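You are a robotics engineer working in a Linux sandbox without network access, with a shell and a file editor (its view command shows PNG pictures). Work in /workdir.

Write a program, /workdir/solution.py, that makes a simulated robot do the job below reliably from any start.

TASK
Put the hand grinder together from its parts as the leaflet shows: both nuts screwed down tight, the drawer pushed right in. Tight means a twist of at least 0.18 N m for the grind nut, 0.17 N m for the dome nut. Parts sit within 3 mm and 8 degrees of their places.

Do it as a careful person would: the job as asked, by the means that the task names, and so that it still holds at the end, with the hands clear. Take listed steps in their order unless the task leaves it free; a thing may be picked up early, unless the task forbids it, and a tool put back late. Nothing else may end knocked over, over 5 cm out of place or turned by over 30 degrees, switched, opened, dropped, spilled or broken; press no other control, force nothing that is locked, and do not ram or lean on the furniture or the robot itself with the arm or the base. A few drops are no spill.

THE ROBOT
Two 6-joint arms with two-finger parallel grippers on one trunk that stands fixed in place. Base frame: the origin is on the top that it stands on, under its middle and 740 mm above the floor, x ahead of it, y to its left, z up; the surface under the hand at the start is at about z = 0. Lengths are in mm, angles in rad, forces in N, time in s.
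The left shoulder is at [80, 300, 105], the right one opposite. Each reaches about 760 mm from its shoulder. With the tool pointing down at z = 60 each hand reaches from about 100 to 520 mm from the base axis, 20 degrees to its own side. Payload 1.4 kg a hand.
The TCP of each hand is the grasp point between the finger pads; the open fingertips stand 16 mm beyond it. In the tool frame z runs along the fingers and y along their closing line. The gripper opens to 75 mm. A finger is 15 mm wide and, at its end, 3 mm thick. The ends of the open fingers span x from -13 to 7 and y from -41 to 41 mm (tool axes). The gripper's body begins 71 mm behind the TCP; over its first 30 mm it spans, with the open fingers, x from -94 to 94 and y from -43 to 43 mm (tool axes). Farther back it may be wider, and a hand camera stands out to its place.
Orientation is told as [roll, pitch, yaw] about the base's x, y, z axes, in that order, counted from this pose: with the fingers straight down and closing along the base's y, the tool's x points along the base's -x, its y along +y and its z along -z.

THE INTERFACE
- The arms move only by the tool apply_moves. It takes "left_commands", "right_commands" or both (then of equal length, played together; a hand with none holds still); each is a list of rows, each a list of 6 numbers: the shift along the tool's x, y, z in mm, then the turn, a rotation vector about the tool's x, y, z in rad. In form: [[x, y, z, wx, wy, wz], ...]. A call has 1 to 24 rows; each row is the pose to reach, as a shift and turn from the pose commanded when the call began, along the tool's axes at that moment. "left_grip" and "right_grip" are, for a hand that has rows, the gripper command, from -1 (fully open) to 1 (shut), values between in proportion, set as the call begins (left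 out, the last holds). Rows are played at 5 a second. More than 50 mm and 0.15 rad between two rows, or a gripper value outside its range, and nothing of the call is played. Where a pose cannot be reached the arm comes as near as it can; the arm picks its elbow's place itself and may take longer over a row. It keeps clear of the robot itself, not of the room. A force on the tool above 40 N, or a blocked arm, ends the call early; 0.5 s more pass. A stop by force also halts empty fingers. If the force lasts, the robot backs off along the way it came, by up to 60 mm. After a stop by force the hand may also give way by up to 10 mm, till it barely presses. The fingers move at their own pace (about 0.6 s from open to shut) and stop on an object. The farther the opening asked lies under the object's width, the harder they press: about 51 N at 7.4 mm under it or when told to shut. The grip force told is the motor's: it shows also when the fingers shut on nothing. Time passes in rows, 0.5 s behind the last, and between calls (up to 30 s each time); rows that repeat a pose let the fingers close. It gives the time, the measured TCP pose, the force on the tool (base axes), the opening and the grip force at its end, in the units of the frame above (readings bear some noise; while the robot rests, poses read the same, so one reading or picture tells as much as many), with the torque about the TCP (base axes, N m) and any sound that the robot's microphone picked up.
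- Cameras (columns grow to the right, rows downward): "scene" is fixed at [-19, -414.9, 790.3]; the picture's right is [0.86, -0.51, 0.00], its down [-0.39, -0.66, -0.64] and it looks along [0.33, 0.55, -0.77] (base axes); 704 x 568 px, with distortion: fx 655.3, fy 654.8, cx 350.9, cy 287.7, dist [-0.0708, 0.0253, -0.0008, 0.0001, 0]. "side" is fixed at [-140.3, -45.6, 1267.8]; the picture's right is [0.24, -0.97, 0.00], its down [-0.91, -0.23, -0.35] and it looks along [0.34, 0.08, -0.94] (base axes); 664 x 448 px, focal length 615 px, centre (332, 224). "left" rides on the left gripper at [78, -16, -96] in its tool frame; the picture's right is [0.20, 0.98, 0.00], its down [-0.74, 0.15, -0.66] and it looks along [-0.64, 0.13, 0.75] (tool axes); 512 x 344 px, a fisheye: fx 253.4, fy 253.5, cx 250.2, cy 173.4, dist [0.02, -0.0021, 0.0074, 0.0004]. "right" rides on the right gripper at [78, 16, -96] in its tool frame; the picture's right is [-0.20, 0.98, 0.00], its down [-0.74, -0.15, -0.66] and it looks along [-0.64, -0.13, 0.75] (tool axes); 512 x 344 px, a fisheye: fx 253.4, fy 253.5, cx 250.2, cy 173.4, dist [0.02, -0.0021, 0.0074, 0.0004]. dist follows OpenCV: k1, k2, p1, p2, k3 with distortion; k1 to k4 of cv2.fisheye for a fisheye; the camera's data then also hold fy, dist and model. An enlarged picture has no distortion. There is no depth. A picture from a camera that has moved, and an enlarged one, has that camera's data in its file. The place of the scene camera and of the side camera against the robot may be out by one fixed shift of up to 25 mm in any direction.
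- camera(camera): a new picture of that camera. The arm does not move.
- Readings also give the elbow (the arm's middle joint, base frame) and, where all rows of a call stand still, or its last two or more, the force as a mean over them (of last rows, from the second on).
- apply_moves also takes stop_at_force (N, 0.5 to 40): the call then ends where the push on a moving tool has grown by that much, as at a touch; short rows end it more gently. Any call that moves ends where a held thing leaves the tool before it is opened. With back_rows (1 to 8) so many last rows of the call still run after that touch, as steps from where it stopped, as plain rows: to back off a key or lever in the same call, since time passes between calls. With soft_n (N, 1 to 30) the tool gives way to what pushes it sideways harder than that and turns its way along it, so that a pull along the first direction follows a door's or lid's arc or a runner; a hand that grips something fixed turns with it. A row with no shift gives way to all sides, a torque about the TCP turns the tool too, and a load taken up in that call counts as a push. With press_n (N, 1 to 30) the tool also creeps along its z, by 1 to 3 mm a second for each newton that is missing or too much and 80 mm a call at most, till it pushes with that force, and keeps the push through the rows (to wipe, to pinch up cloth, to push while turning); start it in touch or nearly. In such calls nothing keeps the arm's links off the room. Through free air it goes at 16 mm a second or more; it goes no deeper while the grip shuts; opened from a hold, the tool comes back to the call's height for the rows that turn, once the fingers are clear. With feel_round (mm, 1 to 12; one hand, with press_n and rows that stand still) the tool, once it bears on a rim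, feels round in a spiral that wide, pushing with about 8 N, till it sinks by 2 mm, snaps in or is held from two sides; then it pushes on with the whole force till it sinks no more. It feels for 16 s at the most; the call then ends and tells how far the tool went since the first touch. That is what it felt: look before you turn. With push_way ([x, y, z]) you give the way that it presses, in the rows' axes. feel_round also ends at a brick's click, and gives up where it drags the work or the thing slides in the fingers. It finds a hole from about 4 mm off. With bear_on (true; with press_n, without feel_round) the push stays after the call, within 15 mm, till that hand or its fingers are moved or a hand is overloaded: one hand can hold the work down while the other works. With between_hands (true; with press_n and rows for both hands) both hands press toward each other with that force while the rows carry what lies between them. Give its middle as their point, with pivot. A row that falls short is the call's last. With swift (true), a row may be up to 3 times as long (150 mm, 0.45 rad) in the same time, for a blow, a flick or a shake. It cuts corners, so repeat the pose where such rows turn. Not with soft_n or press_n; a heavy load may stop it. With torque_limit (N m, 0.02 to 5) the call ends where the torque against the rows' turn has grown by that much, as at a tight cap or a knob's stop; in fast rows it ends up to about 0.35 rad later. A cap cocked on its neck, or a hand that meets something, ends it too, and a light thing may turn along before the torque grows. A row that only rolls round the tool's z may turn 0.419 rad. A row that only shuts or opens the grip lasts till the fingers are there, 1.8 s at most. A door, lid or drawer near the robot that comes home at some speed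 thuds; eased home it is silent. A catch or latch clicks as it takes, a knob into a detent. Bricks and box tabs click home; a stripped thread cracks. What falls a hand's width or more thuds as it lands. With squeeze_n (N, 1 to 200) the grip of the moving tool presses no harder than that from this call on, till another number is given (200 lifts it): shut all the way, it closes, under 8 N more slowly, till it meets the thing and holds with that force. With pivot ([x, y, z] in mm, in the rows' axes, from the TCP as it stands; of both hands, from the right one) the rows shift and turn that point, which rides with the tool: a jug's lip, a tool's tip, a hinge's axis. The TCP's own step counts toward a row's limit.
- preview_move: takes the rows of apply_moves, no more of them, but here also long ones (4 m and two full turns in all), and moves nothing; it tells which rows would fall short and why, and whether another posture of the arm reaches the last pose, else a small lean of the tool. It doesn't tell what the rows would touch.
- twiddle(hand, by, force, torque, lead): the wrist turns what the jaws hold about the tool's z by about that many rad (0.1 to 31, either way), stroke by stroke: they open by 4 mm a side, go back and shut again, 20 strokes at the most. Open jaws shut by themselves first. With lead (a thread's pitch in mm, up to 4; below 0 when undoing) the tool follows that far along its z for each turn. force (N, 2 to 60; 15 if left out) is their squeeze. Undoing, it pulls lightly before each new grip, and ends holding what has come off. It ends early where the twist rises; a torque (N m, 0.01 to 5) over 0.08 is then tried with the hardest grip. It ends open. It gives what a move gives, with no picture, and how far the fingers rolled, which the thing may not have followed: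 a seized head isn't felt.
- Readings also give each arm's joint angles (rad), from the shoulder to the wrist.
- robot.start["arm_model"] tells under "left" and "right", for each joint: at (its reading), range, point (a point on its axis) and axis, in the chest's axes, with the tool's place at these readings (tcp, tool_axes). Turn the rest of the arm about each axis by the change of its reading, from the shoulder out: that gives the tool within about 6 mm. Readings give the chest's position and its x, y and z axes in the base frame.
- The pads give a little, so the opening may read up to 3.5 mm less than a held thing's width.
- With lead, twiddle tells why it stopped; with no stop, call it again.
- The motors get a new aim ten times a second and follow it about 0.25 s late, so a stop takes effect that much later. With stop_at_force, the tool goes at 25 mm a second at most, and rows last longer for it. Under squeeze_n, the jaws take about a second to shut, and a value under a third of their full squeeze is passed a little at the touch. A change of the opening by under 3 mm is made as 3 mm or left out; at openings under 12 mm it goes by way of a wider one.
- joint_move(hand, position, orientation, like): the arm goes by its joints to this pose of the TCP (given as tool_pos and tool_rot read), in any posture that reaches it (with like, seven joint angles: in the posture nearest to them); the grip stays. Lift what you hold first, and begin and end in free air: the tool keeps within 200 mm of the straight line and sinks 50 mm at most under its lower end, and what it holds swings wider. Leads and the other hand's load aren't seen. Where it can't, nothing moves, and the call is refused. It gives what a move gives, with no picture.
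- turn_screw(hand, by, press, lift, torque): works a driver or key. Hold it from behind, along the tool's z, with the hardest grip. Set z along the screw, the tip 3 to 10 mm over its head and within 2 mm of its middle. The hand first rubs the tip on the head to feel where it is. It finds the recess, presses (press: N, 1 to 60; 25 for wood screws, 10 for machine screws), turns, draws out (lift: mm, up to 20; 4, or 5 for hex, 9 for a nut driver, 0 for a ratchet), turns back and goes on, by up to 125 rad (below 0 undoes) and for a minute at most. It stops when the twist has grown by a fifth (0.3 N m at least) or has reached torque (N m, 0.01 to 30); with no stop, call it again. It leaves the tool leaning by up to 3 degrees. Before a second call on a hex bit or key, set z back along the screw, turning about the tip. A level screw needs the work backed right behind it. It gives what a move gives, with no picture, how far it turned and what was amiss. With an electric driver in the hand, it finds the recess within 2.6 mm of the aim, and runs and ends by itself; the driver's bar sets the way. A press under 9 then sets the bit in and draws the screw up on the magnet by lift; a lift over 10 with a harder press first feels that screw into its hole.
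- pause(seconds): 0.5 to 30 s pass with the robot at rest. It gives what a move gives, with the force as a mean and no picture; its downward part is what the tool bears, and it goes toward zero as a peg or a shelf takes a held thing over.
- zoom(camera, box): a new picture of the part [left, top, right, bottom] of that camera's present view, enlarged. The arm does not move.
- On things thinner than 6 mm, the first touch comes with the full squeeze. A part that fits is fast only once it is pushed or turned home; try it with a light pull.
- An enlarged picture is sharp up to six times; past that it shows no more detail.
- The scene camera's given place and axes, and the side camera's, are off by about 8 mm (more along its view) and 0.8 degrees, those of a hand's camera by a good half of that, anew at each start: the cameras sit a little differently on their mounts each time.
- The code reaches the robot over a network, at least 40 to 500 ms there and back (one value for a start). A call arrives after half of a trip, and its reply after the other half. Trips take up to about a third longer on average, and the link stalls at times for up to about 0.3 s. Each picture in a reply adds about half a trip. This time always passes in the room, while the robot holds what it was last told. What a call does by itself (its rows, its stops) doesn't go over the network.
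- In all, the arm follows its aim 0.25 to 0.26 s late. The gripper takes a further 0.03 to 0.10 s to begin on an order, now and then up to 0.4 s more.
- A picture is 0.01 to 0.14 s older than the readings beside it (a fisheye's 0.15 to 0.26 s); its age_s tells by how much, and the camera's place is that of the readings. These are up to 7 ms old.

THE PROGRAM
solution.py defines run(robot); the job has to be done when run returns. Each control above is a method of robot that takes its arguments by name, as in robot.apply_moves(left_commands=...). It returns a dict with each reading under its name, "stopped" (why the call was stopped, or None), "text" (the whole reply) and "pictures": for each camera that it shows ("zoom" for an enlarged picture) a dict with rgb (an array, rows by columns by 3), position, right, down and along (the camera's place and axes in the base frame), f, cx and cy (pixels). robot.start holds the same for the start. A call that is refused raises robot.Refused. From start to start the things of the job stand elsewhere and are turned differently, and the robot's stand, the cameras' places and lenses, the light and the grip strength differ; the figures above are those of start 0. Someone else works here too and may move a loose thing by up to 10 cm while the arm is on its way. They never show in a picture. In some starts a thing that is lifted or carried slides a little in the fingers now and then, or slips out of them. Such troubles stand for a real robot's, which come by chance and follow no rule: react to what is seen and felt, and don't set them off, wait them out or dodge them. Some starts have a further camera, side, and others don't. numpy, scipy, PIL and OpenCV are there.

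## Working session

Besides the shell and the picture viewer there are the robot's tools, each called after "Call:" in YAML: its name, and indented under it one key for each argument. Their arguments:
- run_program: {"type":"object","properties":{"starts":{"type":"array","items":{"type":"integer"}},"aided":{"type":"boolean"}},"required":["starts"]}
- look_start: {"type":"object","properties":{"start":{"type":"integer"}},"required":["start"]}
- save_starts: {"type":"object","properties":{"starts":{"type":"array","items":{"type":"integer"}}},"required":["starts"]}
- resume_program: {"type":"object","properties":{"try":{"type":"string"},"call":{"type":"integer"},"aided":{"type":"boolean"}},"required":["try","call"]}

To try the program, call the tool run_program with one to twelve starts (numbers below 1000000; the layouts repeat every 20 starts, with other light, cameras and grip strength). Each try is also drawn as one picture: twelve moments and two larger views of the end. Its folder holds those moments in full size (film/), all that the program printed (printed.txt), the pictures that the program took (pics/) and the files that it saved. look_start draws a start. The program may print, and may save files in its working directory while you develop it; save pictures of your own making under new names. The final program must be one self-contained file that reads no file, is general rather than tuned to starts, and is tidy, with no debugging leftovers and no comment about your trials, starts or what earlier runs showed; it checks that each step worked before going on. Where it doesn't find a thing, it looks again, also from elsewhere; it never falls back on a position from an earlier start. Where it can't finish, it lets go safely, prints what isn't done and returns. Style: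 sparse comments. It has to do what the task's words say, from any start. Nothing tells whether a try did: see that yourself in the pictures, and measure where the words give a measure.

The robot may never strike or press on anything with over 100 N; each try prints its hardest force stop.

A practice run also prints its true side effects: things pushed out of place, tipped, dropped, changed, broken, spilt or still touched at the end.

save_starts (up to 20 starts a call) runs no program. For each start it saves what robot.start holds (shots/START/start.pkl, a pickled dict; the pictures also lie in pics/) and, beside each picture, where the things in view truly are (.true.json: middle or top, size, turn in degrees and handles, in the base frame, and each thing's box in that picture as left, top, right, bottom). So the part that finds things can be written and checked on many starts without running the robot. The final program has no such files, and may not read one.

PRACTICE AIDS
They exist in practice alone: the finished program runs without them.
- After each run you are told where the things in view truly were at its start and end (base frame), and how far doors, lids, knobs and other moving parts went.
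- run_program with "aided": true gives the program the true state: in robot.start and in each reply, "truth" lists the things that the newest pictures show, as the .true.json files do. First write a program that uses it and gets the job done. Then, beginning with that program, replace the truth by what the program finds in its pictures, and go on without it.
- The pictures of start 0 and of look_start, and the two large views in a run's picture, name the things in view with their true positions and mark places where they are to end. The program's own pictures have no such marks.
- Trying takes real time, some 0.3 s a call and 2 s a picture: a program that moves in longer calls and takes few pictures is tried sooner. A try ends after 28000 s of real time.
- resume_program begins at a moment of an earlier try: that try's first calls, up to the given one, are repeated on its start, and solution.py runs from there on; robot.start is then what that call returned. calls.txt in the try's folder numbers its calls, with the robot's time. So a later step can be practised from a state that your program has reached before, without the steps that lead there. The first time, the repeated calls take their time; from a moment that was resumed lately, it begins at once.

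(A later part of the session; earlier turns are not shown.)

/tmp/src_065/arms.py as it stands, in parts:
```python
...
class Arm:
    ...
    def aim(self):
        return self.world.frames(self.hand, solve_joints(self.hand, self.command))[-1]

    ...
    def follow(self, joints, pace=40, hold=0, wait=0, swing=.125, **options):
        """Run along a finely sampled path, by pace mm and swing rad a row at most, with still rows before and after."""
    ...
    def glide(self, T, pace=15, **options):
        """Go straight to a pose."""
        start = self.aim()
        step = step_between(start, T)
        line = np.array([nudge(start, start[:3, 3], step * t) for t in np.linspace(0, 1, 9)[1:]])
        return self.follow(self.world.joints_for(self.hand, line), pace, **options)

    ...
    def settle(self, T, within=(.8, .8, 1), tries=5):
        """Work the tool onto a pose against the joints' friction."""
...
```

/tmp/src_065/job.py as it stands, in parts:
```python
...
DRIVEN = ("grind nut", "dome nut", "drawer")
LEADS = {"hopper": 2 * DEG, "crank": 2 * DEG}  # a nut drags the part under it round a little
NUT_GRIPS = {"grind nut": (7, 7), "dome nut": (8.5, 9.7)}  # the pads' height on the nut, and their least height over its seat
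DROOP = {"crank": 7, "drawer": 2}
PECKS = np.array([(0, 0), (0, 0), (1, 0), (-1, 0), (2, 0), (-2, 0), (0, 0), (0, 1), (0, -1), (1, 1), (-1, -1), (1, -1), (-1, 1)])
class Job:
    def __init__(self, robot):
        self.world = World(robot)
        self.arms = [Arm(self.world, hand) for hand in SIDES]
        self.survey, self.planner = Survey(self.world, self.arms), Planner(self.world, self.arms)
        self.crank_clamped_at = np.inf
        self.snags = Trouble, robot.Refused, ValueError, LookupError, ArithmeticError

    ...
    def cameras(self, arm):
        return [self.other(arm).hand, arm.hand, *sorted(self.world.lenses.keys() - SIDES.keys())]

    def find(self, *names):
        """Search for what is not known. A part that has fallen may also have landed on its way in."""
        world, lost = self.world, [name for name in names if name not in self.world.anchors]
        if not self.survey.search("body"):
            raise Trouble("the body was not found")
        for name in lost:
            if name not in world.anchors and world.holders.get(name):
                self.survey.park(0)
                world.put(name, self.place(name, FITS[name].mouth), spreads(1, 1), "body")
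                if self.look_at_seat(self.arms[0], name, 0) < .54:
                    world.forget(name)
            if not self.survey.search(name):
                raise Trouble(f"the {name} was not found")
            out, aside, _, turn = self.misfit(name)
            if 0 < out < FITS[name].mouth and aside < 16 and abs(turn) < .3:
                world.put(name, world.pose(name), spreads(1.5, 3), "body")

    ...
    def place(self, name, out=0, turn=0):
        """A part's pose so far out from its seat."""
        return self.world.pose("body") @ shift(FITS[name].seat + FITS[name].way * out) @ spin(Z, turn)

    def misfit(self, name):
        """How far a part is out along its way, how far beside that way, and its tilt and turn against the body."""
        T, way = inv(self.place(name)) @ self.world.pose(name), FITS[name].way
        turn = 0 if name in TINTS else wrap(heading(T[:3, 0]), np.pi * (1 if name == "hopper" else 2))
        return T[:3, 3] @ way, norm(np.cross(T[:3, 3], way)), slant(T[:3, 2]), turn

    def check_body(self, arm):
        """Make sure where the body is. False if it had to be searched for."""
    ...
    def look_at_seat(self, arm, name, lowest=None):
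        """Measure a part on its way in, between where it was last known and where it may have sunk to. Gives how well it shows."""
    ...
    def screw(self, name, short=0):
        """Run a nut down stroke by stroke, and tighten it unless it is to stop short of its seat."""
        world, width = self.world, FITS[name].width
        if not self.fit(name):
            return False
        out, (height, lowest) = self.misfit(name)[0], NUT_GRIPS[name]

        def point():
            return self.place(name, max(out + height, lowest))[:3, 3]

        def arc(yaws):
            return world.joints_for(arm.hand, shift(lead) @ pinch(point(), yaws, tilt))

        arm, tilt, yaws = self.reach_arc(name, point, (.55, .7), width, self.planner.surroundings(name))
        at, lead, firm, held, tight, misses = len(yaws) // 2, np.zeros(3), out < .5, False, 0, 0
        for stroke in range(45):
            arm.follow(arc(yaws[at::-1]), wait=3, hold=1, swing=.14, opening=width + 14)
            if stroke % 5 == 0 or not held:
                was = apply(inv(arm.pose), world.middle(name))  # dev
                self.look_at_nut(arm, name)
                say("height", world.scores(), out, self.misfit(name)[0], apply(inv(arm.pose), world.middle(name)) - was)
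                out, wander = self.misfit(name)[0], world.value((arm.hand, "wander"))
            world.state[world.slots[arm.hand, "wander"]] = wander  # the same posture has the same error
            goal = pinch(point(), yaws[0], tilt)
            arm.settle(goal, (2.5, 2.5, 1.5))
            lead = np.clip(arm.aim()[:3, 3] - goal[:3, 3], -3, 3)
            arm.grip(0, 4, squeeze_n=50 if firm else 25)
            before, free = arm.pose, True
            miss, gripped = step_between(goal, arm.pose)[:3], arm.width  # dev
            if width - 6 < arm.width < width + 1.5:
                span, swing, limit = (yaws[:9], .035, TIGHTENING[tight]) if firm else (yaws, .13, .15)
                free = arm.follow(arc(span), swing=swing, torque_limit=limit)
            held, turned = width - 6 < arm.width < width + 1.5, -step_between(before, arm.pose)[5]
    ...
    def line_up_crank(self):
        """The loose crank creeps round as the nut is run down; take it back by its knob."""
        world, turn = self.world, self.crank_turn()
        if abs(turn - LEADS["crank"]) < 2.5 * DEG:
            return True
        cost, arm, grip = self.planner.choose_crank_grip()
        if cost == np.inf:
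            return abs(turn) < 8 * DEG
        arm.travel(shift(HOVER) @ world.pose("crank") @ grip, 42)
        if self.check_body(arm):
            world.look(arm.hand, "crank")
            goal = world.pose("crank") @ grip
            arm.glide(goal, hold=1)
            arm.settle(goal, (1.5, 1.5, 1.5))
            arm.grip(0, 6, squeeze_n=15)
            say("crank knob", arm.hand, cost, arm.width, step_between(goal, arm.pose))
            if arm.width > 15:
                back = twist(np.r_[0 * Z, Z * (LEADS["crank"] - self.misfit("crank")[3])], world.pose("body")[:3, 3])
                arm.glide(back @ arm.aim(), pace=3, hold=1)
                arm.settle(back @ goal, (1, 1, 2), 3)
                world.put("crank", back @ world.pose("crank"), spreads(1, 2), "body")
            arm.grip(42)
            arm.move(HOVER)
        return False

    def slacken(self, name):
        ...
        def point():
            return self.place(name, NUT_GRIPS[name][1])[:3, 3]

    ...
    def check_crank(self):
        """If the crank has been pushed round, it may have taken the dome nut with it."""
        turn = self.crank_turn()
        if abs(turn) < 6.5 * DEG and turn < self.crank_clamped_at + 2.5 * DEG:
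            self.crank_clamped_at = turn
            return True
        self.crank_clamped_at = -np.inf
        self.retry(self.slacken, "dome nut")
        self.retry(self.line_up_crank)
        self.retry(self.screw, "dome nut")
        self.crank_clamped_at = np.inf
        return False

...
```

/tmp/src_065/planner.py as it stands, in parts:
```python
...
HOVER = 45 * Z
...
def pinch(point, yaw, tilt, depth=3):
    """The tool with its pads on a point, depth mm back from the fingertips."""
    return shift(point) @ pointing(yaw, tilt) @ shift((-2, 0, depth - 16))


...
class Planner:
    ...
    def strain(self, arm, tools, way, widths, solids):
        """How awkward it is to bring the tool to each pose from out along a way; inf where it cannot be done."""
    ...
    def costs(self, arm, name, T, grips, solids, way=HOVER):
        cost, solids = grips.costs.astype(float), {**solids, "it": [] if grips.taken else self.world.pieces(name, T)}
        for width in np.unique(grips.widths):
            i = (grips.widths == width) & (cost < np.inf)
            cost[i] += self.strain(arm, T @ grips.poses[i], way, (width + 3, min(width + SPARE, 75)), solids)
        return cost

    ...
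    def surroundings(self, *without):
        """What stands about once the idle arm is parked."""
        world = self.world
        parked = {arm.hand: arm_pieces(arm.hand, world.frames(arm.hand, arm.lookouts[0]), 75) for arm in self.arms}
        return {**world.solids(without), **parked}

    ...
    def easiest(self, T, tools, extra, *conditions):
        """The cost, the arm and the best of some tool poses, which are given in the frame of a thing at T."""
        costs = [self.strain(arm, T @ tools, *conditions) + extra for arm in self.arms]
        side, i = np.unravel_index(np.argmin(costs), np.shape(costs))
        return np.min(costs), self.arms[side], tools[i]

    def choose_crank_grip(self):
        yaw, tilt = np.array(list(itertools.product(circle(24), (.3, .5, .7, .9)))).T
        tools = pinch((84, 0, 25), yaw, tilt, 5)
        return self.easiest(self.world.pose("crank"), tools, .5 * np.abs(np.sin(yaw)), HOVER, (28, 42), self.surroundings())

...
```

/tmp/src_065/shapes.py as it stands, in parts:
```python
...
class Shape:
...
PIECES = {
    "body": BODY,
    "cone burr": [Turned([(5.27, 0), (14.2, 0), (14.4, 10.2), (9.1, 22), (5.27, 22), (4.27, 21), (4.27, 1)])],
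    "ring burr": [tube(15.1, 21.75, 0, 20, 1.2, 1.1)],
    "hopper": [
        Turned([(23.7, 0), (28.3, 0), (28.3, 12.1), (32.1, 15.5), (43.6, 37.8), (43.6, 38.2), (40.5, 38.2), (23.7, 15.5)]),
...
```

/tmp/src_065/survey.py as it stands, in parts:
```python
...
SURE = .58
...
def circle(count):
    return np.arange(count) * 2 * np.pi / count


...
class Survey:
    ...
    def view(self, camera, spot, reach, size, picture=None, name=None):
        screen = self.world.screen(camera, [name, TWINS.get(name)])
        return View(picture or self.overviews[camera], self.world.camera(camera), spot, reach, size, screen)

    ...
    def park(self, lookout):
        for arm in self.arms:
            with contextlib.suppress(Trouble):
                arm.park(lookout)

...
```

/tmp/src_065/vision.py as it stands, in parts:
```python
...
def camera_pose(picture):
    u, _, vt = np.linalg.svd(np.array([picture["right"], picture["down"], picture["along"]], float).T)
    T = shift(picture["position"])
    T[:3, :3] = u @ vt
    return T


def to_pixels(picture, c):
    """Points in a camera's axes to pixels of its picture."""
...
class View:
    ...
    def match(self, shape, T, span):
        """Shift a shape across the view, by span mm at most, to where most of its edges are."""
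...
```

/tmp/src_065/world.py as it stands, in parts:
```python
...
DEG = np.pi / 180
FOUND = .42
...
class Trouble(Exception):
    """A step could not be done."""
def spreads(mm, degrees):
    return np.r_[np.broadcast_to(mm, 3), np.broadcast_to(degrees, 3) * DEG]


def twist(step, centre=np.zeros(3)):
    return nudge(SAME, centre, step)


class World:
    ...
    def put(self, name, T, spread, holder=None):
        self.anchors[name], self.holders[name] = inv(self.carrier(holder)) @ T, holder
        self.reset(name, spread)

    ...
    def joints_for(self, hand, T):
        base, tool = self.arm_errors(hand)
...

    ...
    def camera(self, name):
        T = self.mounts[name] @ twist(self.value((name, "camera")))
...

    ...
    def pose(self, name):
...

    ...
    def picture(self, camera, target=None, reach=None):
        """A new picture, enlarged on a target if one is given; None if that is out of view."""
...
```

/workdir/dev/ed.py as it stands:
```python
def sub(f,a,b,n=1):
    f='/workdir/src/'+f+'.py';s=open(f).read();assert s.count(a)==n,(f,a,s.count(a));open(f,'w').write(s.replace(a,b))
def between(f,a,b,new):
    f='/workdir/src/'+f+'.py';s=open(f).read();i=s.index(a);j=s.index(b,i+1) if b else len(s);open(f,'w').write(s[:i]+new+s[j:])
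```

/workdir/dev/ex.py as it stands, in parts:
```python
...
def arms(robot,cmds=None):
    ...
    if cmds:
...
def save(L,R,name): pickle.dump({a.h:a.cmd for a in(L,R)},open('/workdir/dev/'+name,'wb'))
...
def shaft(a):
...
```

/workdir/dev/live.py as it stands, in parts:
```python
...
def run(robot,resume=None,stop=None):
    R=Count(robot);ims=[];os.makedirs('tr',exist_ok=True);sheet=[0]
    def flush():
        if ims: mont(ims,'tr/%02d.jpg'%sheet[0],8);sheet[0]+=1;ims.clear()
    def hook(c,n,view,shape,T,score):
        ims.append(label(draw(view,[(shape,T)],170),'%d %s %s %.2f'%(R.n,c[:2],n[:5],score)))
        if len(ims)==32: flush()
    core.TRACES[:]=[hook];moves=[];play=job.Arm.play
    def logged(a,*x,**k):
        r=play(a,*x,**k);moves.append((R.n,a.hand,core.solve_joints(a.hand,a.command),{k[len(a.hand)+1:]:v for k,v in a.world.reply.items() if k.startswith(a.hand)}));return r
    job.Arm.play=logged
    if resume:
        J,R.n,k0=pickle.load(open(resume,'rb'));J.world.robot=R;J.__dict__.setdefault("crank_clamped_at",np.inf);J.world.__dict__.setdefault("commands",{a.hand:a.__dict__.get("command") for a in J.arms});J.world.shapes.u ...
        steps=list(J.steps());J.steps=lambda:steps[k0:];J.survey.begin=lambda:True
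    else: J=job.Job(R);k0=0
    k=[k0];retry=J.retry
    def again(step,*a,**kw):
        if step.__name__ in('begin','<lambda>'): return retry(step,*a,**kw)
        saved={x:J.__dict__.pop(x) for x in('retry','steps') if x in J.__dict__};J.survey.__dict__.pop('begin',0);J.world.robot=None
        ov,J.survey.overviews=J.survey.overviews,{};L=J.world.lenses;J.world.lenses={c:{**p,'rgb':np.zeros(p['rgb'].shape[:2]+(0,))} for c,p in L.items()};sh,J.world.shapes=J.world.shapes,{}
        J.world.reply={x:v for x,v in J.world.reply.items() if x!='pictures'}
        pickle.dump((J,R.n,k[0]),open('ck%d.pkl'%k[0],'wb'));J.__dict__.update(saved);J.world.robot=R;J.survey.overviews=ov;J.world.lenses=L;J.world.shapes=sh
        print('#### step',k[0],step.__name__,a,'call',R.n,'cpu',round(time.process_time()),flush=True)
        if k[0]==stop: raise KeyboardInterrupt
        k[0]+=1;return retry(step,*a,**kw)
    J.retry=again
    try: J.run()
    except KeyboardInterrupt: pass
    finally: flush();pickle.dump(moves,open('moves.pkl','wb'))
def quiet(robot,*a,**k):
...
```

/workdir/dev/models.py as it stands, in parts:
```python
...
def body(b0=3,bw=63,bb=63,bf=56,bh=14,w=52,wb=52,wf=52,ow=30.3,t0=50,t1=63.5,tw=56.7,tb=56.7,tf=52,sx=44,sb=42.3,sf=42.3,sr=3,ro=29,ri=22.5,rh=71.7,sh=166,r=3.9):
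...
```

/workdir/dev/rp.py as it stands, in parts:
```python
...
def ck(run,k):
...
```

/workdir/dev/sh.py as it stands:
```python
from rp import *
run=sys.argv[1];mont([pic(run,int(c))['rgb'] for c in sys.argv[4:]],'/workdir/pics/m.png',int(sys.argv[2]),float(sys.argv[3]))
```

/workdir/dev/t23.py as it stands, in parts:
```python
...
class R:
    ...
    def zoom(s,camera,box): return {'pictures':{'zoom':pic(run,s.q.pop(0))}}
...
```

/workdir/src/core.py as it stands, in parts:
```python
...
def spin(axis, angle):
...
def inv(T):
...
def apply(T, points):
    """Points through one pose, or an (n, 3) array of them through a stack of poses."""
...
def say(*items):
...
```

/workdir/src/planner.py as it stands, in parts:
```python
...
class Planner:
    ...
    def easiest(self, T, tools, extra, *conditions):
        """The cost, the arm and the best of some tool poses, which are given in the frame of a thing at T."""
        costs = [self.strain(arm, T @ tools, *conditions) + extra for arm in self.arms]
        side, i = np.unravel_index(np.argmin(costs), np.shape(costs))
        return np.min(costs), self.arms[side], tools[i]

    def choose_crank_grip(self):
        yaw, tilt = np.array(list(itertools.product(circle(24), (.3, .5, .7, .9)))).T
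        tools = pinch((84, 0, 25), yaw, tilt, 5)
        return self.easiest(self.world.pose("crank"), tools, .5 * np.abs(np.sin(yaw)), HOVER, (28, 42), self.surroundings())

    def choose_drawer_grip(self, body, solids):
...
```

View /workdir/pics/m.png

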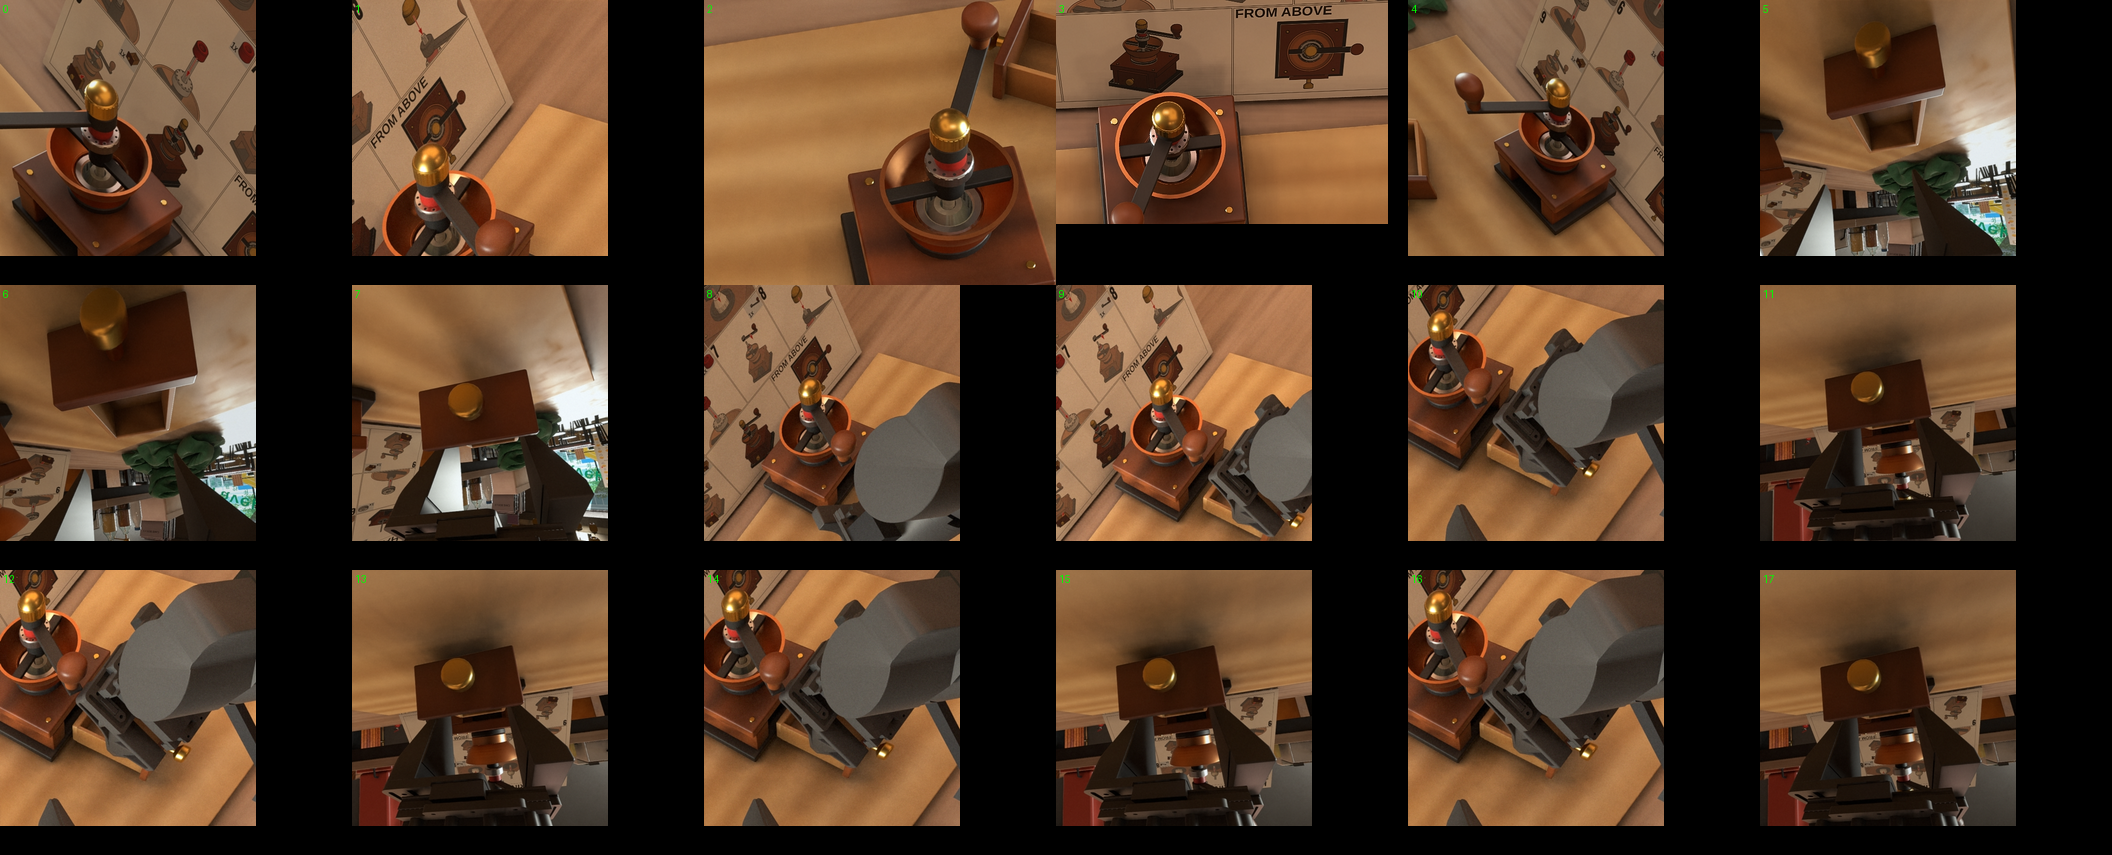

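```bash
cd /workdir; awk '$1>395 && $1<572 && ($4=="zoom"||$4=="camera"){printf "%s ",$1}' runs/065_start151/calls.txt; echo; sed -n 470,572p runs/065_start151/calls.txt | awk '{printf "%s%s:%d ",$1,substr($4,1,1),$2}'
```

```text
396 398 403 405 410 412 414 420 421 423 424 425 426 427 434 435 436 442 443 444 445 447 448 449 450 452 456 473 491 510 511 512 513 515 516 517 518 521 522 534 535 536 537 539 543 561 566 567 568 569 571 
470a:953 471a:958 472a:963 473z:963 474a:966 475a:971 476a:976 477a:977 478a:979 479a:984 480a:989 481a:990 482a:992 483a:997 484a:1002 485a:1004 486a:1009 487a:1013 488a:1016 489a:1021 490a:1025 491z:1025 492a:1028 493a:1033 494a:1038 495a:1039 496a:1041 497a:1047 498a:1052 499a:1054 500a:1059 501a:1064 502a:1065 503a:1067 504a:1072 505a:1077 506a:1080 507a:1085 508a:1088 509a:1089 510z:1089 511z:1089 512z:1090 513z:1090 514a:1096 515z:1097 516z:1097 517z:1097 518z:1097 519a:1104 520a:1105 521z:1105 522z:1106 523a:1107 524a:1108 525a:1111 526a:1112 527a:1113 528a:1114 529a:1115 530a:1117 531a:1119 532a:1124 533a:1125 534z:1125 535z:1125 536z:1125 537z:1126 538a:1132 539z:1132 540a:1133 541a:1135 542a:1138 543z:1138 544a:1140 545a:1141 546a:1143 547a:1148 548a:1153 549a:1155 550a:1160 551a:1165 552a:1167 553a:1172 554a:1177 555a:1179 556a:1182 557a:1184 558a:1186 559a:1188 560a:1190 561z:1190 562a:1192 563a:1195 564a:1198 565a:1199 566z:1199 567z:1199 568z:1200 569z:1200 570a:1206 571z:1206 572z:1206 
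```

```bash
cd /workdir/dev; python3 sh.py 065_start151 5 .5 510 515 518 521 522 534 535 537 539 543 561 566 567 568 569
```

```text
(no output)
```

View /workdir/pics/m.png

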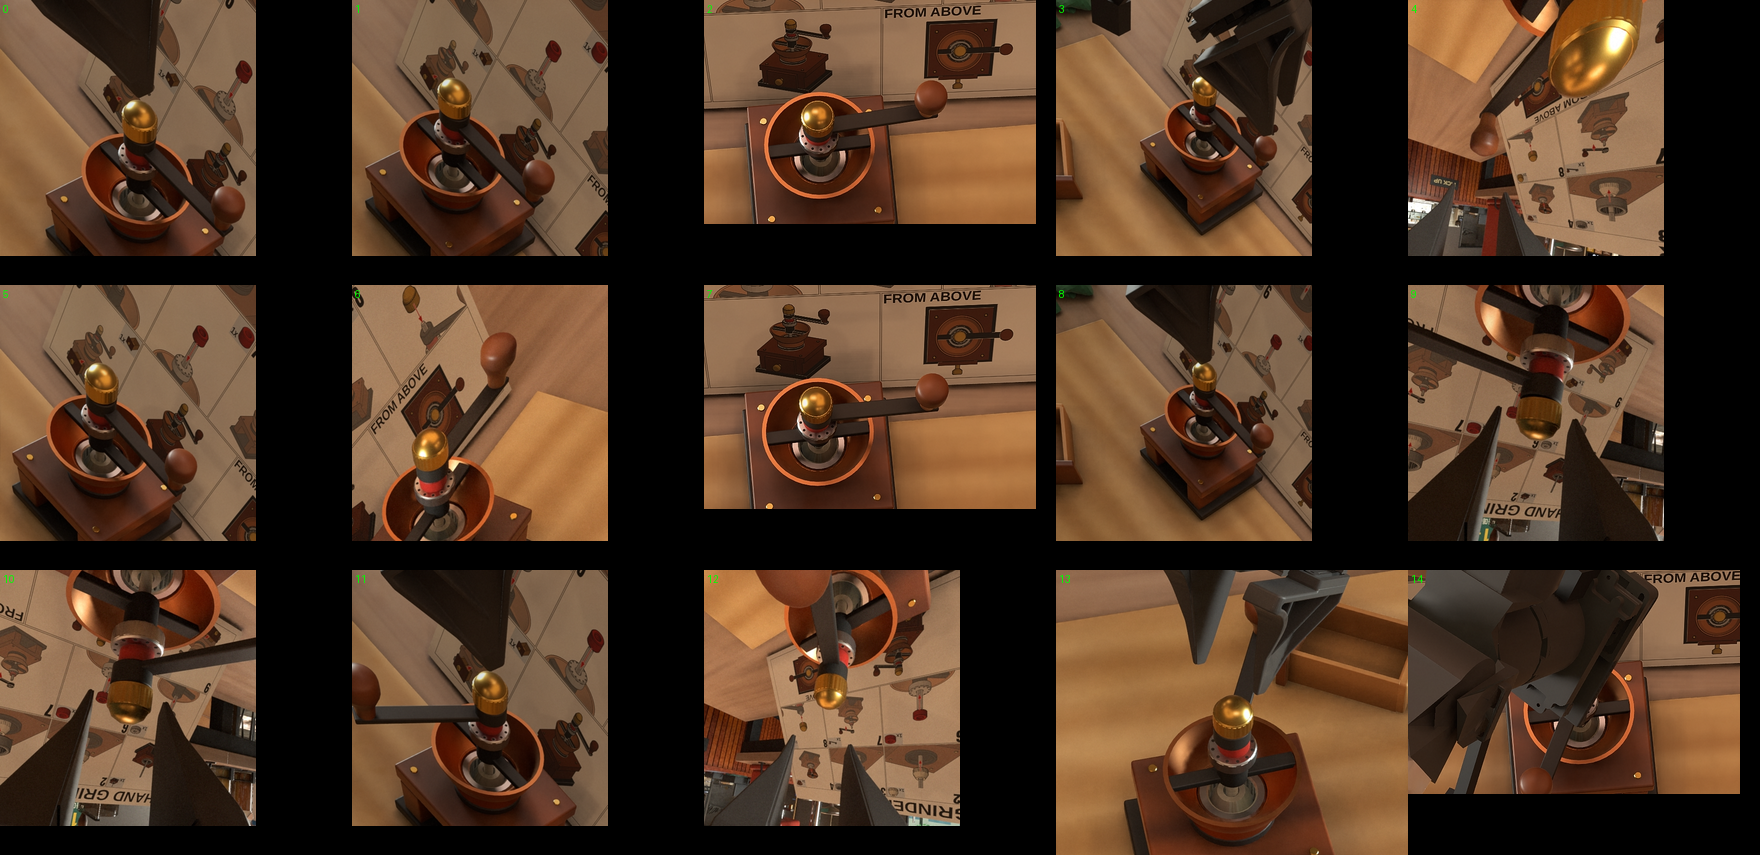

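```bash
cd /workdir; cat > solution.py <<'E'
import sys;sys.path.insert(0,'/workdir/dev');sys.path.insert(0,'/workdir/src')
from job import *
def run(robot):
    P=np.array([436,20,168.])
    for cam in ('right','left','scene'):
        r=robot.camera(camera=cam);p=r['pictures'][cam]
        uv=to_pixels(p,apply(inv(camera_pose(p)),P));h=70 if cam=='left' else 36
        robot.zoom(camera=cam,box=[int(uv[0]-h),int(uv[1]-h),int(uv[0]+h),int(uv[1]+h)] if uv[1]>h else [int(uv[0]-h),0,int(uv[0]+h),2*h])
        if cam=='right': print([(o['name'],o.get('yaw'),o.get('centre',o.get('middle'))) for o in r['truth'] if 'nut' in o['name'] or 'crank' in o['name']])
    print({k:v for k,v in robot.start.items() if k.startswith('left')})
E
```

```text
(no output)
```

Call:
resume_program:
  try: "065_start151"
  call: 550
  aided: true

```text
start 151: the program ran to its end; ended at 1161 s after 6 calls; force stops 0; side effects: boxmill dome is still touched; picture: runs/066_start151/film.png
truly, at the start (base frame, mm): hand grinder body middle [439.0, 20.0, 93.0], turned -87.0 degrees; cone burr middle [240.0, 177.0, 21.0], turned 100.0 degrees; ring burr middle [226.0, 238.0, 20.0], turned -30.0 degrees; copper hopper middle [211.0, 84.0, 36.0], turned 56.0 degrees; lock ring middle [264.0, -60.0, 15.0], turned 140.0 degrees; hand grinder crank middle [442.0, 154.0, 28.0], turned 161.0 degrees; hand grinder drawer middle [418.0, -119.0, 31.0], turned -88.0 degrees; grind nut middle [286.0, -4.0, 15.0], turned -12.0 degrees; dome nut middle [173.0, -150.0, 11.0], turned 104.0 degrees; green staff t-shirt middle [402.0, 467.0, 40.0], its own corners (two of the hem, then the upper outer ends) [[467.0, 359.0, 2.0], [283.0, 482.0, 2.0], [288.0, 465.0, 19.0], [455.0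, 469.0, 1.0]], the middle of its top edge [329.0, 522.0, 11.0], 14% lying open; grinder parts board middle [341.0, 43.0, 5.0], turned -88.0 degrees; grinder leaflet middle [614.0, 13.0, 133.0], turned -90.0 degrees; label roll middle [824.0, 329.0, 189.0], turned 90.0 degrees
truly, at the end (base frame, mm): hand grinder body middle [439.0, 19.0, 93.0], turned -87.0 degrees; cone burr middle [436.0, 19.0, 85.0], turned 143.0 degrees; ring burr middle [436.0, 19.0, 84.0], turned -29.0 degrees; copper hopper middle [436.0, 19.0, 108.0], turned 95.0 degrees; lock ring middle [436.0, 20.0, 149.0], turned 149.0 degrees; hand grinder crank middle [396.0, 34.0, 171.0], turned 158.0 degrees; hand grinder drawer middle [279.0, 128.0, 31.0], turned -30.0 degrees; grind nut middle [436.0, 19.0, 139.0], turned -25.0 degrees; dome nut middle [436.0, 19.0, 176.0], turned -20.0 degrees; grinder leaflet middle [614.0, 13.0, 133.0], turned -90.0 degrees; grinder parts board middle [341.0, 42.0, 5.0], turned -88.0 degrees
truly, parts that move: grounds drawer slides from 0 (shut) to 75 (open) mm: 0 at the start, 0 to 0 on the way, 0 at the end
[('hand grinder crank', 158.0, [396.0, 34.0, 171.0]), ('grind nut', -25.0, [436.0, 19.0, 139.0]), ('dome nut', -20.0, [436.0, 19.0, 176.0])]
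{'left_tool_pos': [435.0, 20.3, 189.3], 'left_tool_rot': [0.05, -0.728, -1.751], 'left_ft_force': [-7.8, 2.5, -0.1], 'left_wrist_torque': [-0.03, 0.02, 0.08], 'left_width': 22.6, 'left_grip_force': 23.6, 'left_joint angles': [0.487, 0.614, 0.0, 0.822, 1.381, 0.904, -1.131], 'left_elbow': [212.0, 219.0, 321.0], "left joints allow a turn about the tool's z of": [0.873, -0.524]}
```

```bash
cd /workdir; ls runs/066_start151/pics | tail -14 | grep png; python3 -c "
from PIL import Image;import glob
F=sorted(glob.glob('runs/066_start151/pics/*zoom.png'),key=lambda f:int(f.split('/')[-1].split('_')[0]))[-3:]
I=[Image.open(f).resize((520,520)) for f in F];M=Image.new('RGB',(1560,520))
for i,m in enumerate(I):M.paste(m,(520*i,0))
M.save('pics/m.png')"; for r in runs/060_*; do echo -n "$r: "; awk '/#### step 12/,/#### step 13/' $r/log.txt | grep -E '^stroke' | sed -E 's/stroke [0-9]+ (.)[a-z]+ (.)[a-z]+ ([-0-9.]+) turned ([-0-9.]+) w ([0-9.]+) ([0-9.]+) \[ *[-0-9.]+ +[-0-9.]+ +([-0-9.]+) *\]/\1\2 \3 z\7;/' | tr '\n' ' '; grep 'seat crank' $r/log.txt | sed -E 's/.*\[ *[-0-9.]+ +[-0-9.]+ +([-0-9.]+) +([-0-9.]+) *\].*/\2/' | tr '\n' ' '; echo; done | cut -c10-260
```

```text
606_right.png
607_zoom.png
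608_left.png
609_zoom.png
610_scene.png
611_zoom.png
start126: TT 0.03 z-0.3; FF 0.0 z-1.8; TF 0.0 z-0.71; TF 0.0 z0.75; 2.16 4.61 2.24 0.53 0.53 
start135: FT 0.59 z0.8; TT 0.11 z1.38; FF 0.0 z0.59; TF 0.0 z0.73; TF 0.0 z1.4; 2.04 6.34 1.87 -0.97 -0.76 
start136: FT 1.02 z1.08; FT 0.55 z1.06; TT 0.07 z-0.39; FF 0.0 z-0.05; TF 0.0 z0.13; TF -0.28 z0.36; 1.85 4.1 1.03 0.97 
start137: FT 0.93 z0.5; FT 0.49 z1.42; TF 0.06 z0.93; TF 0.0 z0.8; 2.95 5.84 2.79 -0.41 -0.43 
start138: TF 0.06 z-0.33; TF 0.0 z0.33; 1.78 4.75 2.32 1.46 1.63 
start139: FT 1.22 z-0.03; FT 0.76 z-0.63; FT 0.31 z-2.61; TF 0.0 z-0.34; TF 0.0 z-0.19; 1.74 5.87 2.71 -15.11 -15.24 -9.78 -1.92 0.31 -9.04 -9.14 -6.05 -2.96 0.49 -8.19 -8.33 -6.49 -4.8 -2.42 0.68 -7.44 -7.47 -5.57 -4.49 0.41 -6.62 -6.68 -4.87 -3.74 -
start140: FT 0.97 z0.49; FT 0.57 z0.59; TT 0.17 z-2.08; FT 0.01 z-0.13; TT 0.0 z-0.72; FF -0.29 z-0.76; TF -0.29 z0.9; TF -0.29 z-0.54; 2.6 6.08 1.71 -8.03 -8.05 -7.36 -6.42 -5.79 -5.35 -4.72 -4.34 -4.01 -3.59 -3.31 -2.96 -2.9 
start141: FT 0.79 z0.35; FT 0.35 z1.; TF 0.0 z0.05; TF 0.0 z-0.02; 2.49 6.24 2.01 -0.74 -0.74 
start142: 
start144: TT 0.47 z0.19; FT 0.32 z-0.35; TT 0.0 z0.71; FF 0.0 z-0.77; TF 0.0 z-0.6; TF -0.44 z-0.06; 1.53 5.11 2.2 -0.37 -0.31 
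start146: TT 0.86 z0.93; FT 0.7 z0.23; TT 0.26 z1.45; FF 0.11 z0.03; TF 0.0 z0.63; TF -0.19 z-2.76; 0. 1.79 6.19 2.9 -1.04 -0.85 
start147: FT 1.04 z0.73; FT 0.65 z0.05; TT 0.25 z1.53; FT 0.09 z-1.53; TT 0.0 z-0.11; FF -0.27 z-1.47; TF -0.27 z-0.48; TF -0.27 z-0.2; 1.87 4.96 2.25 -2.24 -2.3 
```

View /workdir/pics/m.png

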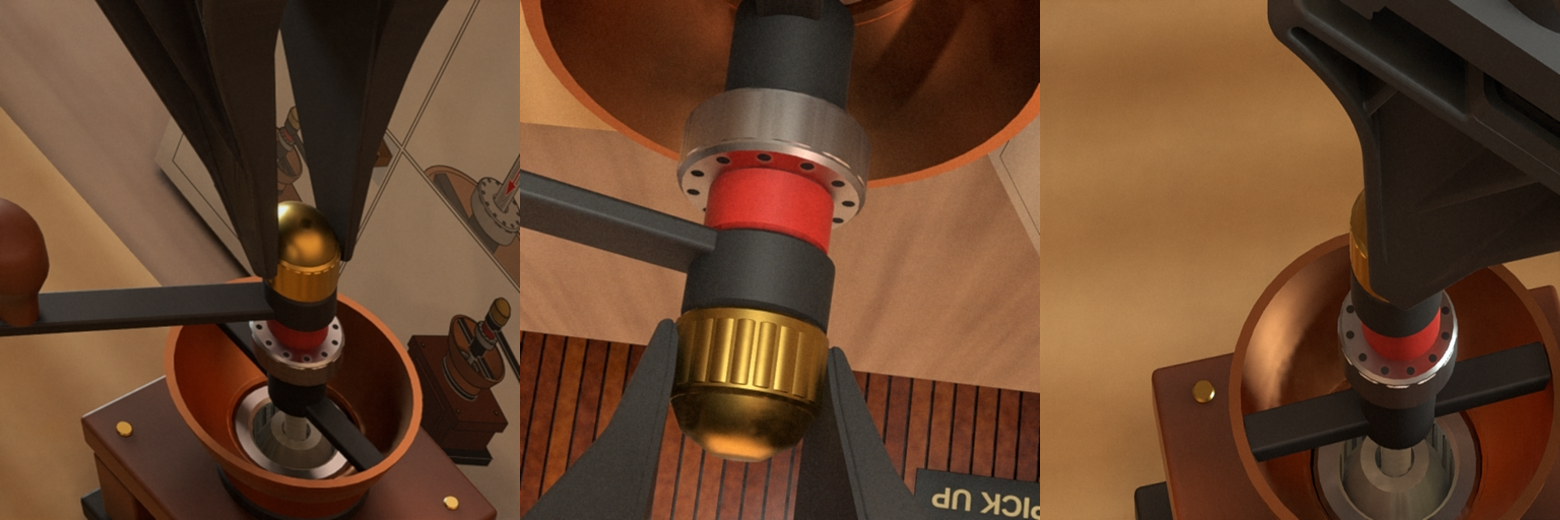

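```bash
cd /workdir; grep -h 'seat crank' runs/060_*/log.txt | cut -c1-170 | shuf -n 8 --random-source=solution.py; PYTHONPATH=dev python3 - <<'E'
from ed import *
sub('job','LEADS = {"hopper": 2 * DEG, "crank": 2 * DEG}','LEADS = {"hopper": 2 * DEG, "crank": 3 * DEG}')
sub('job','''NUT_GRIPS = {"grind nut": (7, 7), "dome nut": (8.5, 9.7)}  # the pads' height on the nut, and their least height over its seat
''','''# the pads' height on a nut, and their least heights over its seat, clear of the part below, for running and for tightening
NUT_GRIPS = {"grind nut": (7, 7, 7), "dome nut": (8.5, 11.2, 9.8)}
''')
sub('job','''        out, (height, lowest) = self.misfit(name)[0], NUT_GRIPS[name]

        def point():
            return self.place(name, max(out + height, lowest))[:3, 3]
''','''        out, (height, running, tightening) = self.misfit(name)[0], NUT_GRIPS[name]
        firm = out < .5

        def point():
            return self.place(name, max(out + height, tightening + min(self.crank_drags, 2) * .7 if firm else running))[:3, 3]
''')
sub('job','at, lead, firm, held, tight, misses = len(yaws) // 2, np.zeros(3), out < .5, False, 0, 0','at, lead, held, tight, misses = len(yaws) // 2, np.zeros(3), False, 0, 0')
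sub('job','arm.settle(goal, (2.5, 2.5, 1.5))','arm.settle(goal, (2.5, 2.5, 1.5 if out > 2 else 1))')
sub('job','self.crank_clamped_at = np.inf\n        self.snags','self.crank_clamped_at, self.crank_drags = np.inf, 0\n        self.snags')
sub('job','self.crank_clamped_at = -np.inf\n','self.crank_clamped_at, self.crank_drags = -np.inf, self.crank_drags + 1\n')
sub('job','self.place(name, NUT_GRIPS[name][1])','self.place(name, NUT_GRIPS[name][2])')
sub('job','''        self.survey.park(0)
        if self.look_at_seat(self.arms[0], "crank") < FOUND and not self.check_body(self.arms[0]):
            raise Trouble("the body is not where it was")
        return''','''        """How far the crank is turned against the body. Unless it shows plainly where it was, look all round the shaft."""
        world, arm = self.world, self.arms[0]
        self.survey.park(0)
        if self.look_at_seat(arm, "crank") < SURE:
            self.check_body(arm)
            hub, handle = self.place("crank", 15)[:3, 3], Shape(PIECES["crank"][1:])
            views = [self.survey.view(camera, hub, 110, 200, world.picture(camera), "crank") for camera in self.cameras(arm)]
            best = max(self.place("crank", 0, circle(90)), key=lambda T: sum(view.match(handle, T, 4)[0] for view in views))
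            say("round", np.array([sum(view.match(handle, T, 4)[0] for view in views) for T in self.place("crank", 0, circle(90))]))
            world.put("crank", best, spreads(1, 3), "body")
            if self.look_at_seat(arm, "crank") < FOUND:
                raise Trouble("the crank does not show")
        return''')
sub('job','''        cost, arm, grip = self.planner.choose_crank_grip()
''','''        cost, arm, grip = self.planner.choose_crank_grip(sweep())
''')
sub('job','''        if abs(turn - LEADS["crank"]) < 2.5 * DEG:
            return True
''','''
        def sweep():
            return np.clip(LEADS["crank"] - self.misfit("crank")[3], -.7, .7)

        if abs(sweep()) < 2.5 * DEG:
            return True
''')
sub('job','''                back = twist(np.r_[0 * Z, Z * (LEADS["crank"] - self.misfit("crank")[3])], world.pose("body")[:3, 3])
                arm.glide(back @ arm.aim(), pace=3, hold=1)
                arm.settle(back @ goal, (1, 1, 2), 3)
                world.put("crank", back @ world.pose("crank"), spreads(1, 2), "body")
''','''                back = world.pose("body") @ spin(Z, np.linspace(0, sweep(), 12)) @ inv(world.pose("body"))
                arm.follow(world.joints_for(arm.hand, back @ arm.aim()), pace=3, hold=1)
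                arm.settle(back[-1] @ goal, (1, 1, 2), 3)
                world.put("crank", back[-1] @ world.pose("crank"), spreads(1, 2), "body")
''')
sub('planner','''    def choose_crank_grip(self):
        yaw, tilt = np.array(list(itertools.product(circle(24), (.3, .5, .7, .9)))).T
        tools = pinch((84, 0, 25), yaw, tilt, 5)
        return self.easiest(self.world.pose("crank"), tools, .5 * np.abs(np.sin(yaw)), HOVER, (28, 42), self.surroundings())
''','''    def choose_crank_grip(self, sweep):
        yaw, tilt = np.array(list(itertools.product(circle(24), (.3, .5, .7, .9)))).T
        T, tools = self.world.pose("crank"), pinch((84, 0, 25), yaw, tilt, 5)
        after = [self.strain(arm, T @ spin(Z, sweep) @ tools, HOVER, (28, 42), self.surroundings("crank")) for arm in self.arms]
        return self.easiest(T, tools, after + np.abs(np.sin(yaw)), HOVER, (28, 42), self.surroundings())
''')
sub('planner','''        costs = [self.strain(arm, T @ tools, *conditions) + extra for arm in self.arms]
        side, i = np.unravel_index(np.argmin(costs), np.shape(costs))
        return np.min(costs),''','''        costs = np.array([self.strain(arm, T @ tools, *conditions) for arm in self.arms]) + extra
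        side, i = np.unravel_index(costs.argmin(), costs.shape)
        return costs.min(),''')
E
sed -i 's/J.__dict__.setdefault("crank_clamped_at",np.inf);/J.__dict__.setdefault("crank_clamped_at",np.inf);J.__dict__.setdefault("crank_drags",0);/' dev/live.py
cat > dev/t60.py <<'E'
from rp import *
import io
for r in sorted(glob.glob('/workdir/runs/060_*/ck13.pkl')):
    J=ck(r.split('/')[-2],13);W=J.world;o=[]
    for a in range(-160,181,20):
        W.put('crank',J.place('crank',0,a*DEG),spreads(1,1),'body')
        c,arm,_=J.planner.choose_crank_grip(np.clip(-a*DEG,-.7,.7));o.append('%s%.1f'%(arm.hand[0],c))
    print(r.split('/')[-2],*o)
E
cd dev; python3 t60.py
```

```text
seat crank ['le', 'sc', 'si'] <b82 b58 b76 c75 c78 c75 c78 c74 c74> [ 1.8   1.01  0.69 -0.74] 0.84
seat crank ['ri', 'le', 'sc', 'si'] <b67 b64 b74 b47 c79 c73 c75 c77 c79 c77 c75 c75> [-0.96  0.67  0.34 -7.44] 0.39
seat crank ['ri', 'le', 'sc', 'si'] <c61 b64 b64 b71 b51 c78 c75 c75 c77 c78 c77 c74 c75> [-0.7   0.8   0.41 -4.49] 0.4
seat crank ['ri', 'le', 'sc', 'si'] <c62 b73 b74 b59 b75 c63 c78 c62 c70 c78 c70 c62 c61> [-1.06  0.71  1.   -7.36] 0.53
seat crank ['le', 'ri', 'sc', 'si'] <b76!15 b66 b52 b61 c67 c75 c67 c00 c75 c66 c69 c00> [1.08 0.83 6.43 2.04] 0.44
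seat crank ['ri', 'le', 'sc', 'si'] <b67 b72 b70 b86 c85 c75 c75 c75 c85 c76 c74 c77> [-0.67  0.29  0.16  0.53] 0.59
seat crank ['ri', 'le', 'sc', 'si'] <b67 b60 b72 b55 c82 c71 c75 c74 c82 c75 c72 c71> [ -0.47   0.93   0.45 -15.11] 0.41
seat crank ['ri', 'le', 'si'] <c77 b67 b69 b00 b77 c83 c70 c76 c83 c76 c69> [0.44 0.37 3.29 1.87] 0.72
060_start126 r0.8 r0.6 r0.6 r0.7 l0.8 l0.8 l0.8 l0.8 l0.8 l0.9 l1.0 r1.0 l1.1 r0.8 r0.8 r0.8 l0.8 l0.6
060_start135 r0.6 r0.6 r0.6 l0.8 l0.8 l0.8 l0.8 l0.9 l0.9 l0.9 l1.0 l1.1 l1.4 l1.4 l1.1 l0.9 l0.6 l0.6
060_start136 l0.6 l0.6 l0.9 l1.1 r0.6 r0.6 r0.6 r0.6 r0.7 l0.8 l0.8 l0.8 l0.8 l0.9 l1.0 l1.1 l1.3 r1.4
060_start137 l0.6 l0.6 l1.1 r0.7 r0.6 r0.6 r0.9 l0.8 l0.7 l0.7 l0.8 l0.8 l1.0 l1.0 r1.0 r0.8 r0.8 r0.8
060_start138 r0.6 r0.6 l0.8 l0.8 l0.8 l0.8 l0.9 l0.9 r0.9 r0.9 r1.0 r0.8 r0.8 r0.8 l0.8 l0.6 l0.6 l0.8
060_start139 r0.8 r0.8 r0.8 l0.8 l0.6 l0.6 l0.7 l0.8 r0.8 r0.7 r0.6 r0.6 r0.6 l0.9 l0.8 l0.8 l0.8 l0.9
060_start140 r0.8 l0.9 l0.6 l0.6 l0.6 r0.9 r0.6 r0.5 r0.4 r0.5 r0.6 l0.9 l0.8 l0.8 l0.8 l1.0 r1.0 l1.1
060_start141 r0.6 r1.0 l0.9 l0.8 l0.8 l0.8 l0.9 l0.9 l0.9 l1.0 l1.1 l1.3 l1.5 l1.3 l1.0 l0.6 l0.6 l0.9
060_start144 l0.6 l0.6 l0.8 l1.1 r0.7 r0.6 r0.6 r0.6 r0.7 l0.8 l0.8 l0.8 l0.8 l0.9 l1.0 r1.0 r0.8 r0.8
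060_start146 r0.6 r0.6 r0.6 r0.9 l0.8 l0.8 l0.8 l0.8 l0.9 l0.9 r1.0 r1.0 r1.0 r0.8 r0.8 l0.9 l0.6 l0.6
060_start147 l0.8 l0.6 l0.6 l0.8 r0.8 r0.6 r0.6 r0.6 r0.7 r0.9 l0.8 l0.8 l0.8 r1.1 l1.0 l1.0 l1.1 r1.2
```

```bash
cd /workdir; grep '#### step 1[1-3]' runs/060_start141/log.txt runs/060_start139/log.txt runs/060_start140/log.txt; cat > dev/e3.py <<'E'
import live,job,numpy as np
from job import *
def upset(J):
    LEADS['crank']=-125*DEG
    for _ in range(8):
        if J.line_up_crank(): break
    LEADS['crank']=3*DEG
    return True
def forgetful(J):
    J.world.put('crank',J.place('crank'),spreads(1,2),'body');return True
def run(robot,ck):
    old=job.Job.steps
    def steps(J):
        s=list(old(J));s[11]=('upset',J.upset);s.insert(13,('forget',J.forgetful));return s
    job.Job.steps=steps;job.Job.upset=upset;job.Job.forgetful=forgetful
    live.quiet(robot,ck)
E
cat > solution.py <<'E'
import sys;sys.path.insert(0,'/workdir/dev');import e3
def run(robot): e3.run(robot,'/workdir/runs/060_start140/ck11.pkl')
E
```

```text
runs/060_start141/log.txt:#### step 11 line_up_crank () call 436 cpu 223
runs/060_start141/log.txt:#### step 12 screw ('dome nut',) call 453 cpu 227
runs/060_start141/log.txt:#### step 13 check_crank () call 476 cpu 231
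runs/060_start139/log.txt:#### step 11 line_up_crank () call 416 cpu 190
runs/060_start139/log.txt:#### step 12 screw ('dome nut',) call 435 cpu 195
runs/060_start139/log.txt:#### step 13 check_crank () call 464 cpu 199
runs/060_start140/log.txt:#### step 11 line_up_crank () call 474 cpu 209
runs/060_start140/log.txt:#### step 12 screw ('dome nut',) call 493 cpu 215
runs/060_start140/log.txt:#### step 13 check_crank () call 542 cpu 220
```

Call:
resume_program:
  try: "060_start140"
  call: 474

```text
start 140: the program ran to its end; ended at 1522 s after 340 calls; force stops 0; side effects: none; picture: runs/067_start140/film.png
truly, at the start (base frame, mm): hand grinder body middle [395.0, 14.0, 93.0], turned 139.0 degrees; cone burr middle [224.0, 151.0, 21.0], turned 167.0 degrees; ring burr middle [305.0, 310.0, 17.0], turned 61.0 degrees; copper hopper middle [458.0, 165.0, 36.0], turned 120.0 degrees; lock ring middle [220.0, -65.0, 15.0], turned -154.0 degrees; hand grinder crank middle [228.0, 59.0, 28.0], turned 90.0 degrees; hand grinder drawer middle [371.0, -134.0, 31.0], turned -101.0 degrees; grind nut middle [191.0, -27.0, 15.0], turned 0.0 degrees; dome nut middle [198.0, -176.0, 20.0], turned 154.0 degrees; green staff t-shirt middle [462.0, 492.0, 40.0], its own corners (two of the hem, then the upper outer ends) [[515.0, 377.0, 2.0], [345.0, 520.0, 2.0], [349.0, 502.0, 19.0], [515.0, 488.0, 1.0]], the middle of its top edge [395.0, 555.0, 11.0], 14% lying open; grinder parts board middle [333.0, 42.0, 5.0], turned -101.0 degrees; grinder leaflet middle [629.0, 44.0, 133.0], turned -95.0 degrees
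truly, at the end (base frame, mm): hand grinder body middle [396.0, 16.0, 93.0], turned -134.0 degrees; cone burr middle [394.0, 18.0, 85.0], turned -158.0 degrees; ring burr middle [394.0, 18.0, 84.0], turned -12.0 degrees; copper hopper middle [394.0, 18.0, 108.0], turned 48.0 degrees; lock ring middle [394.0, 18.0, 149.0], turned -126.0 degrees; hand grinder crank middle [365.0, -13.0, 172.0], turned -133.0 degrees; hand grinder drawer middle [377.0, 34.0, 45.0], turned -134.0 degrees; grind nut middle [394.0, 18.0, 139.0], turned 38.0 degrees; dome nut middle [394.0, 18.0, 176.0], turned -170.0 degrees; grinder parts board middle [333.0, 41.0, 5.0], turned -101.0 degrees
Done: the crank checked again
```

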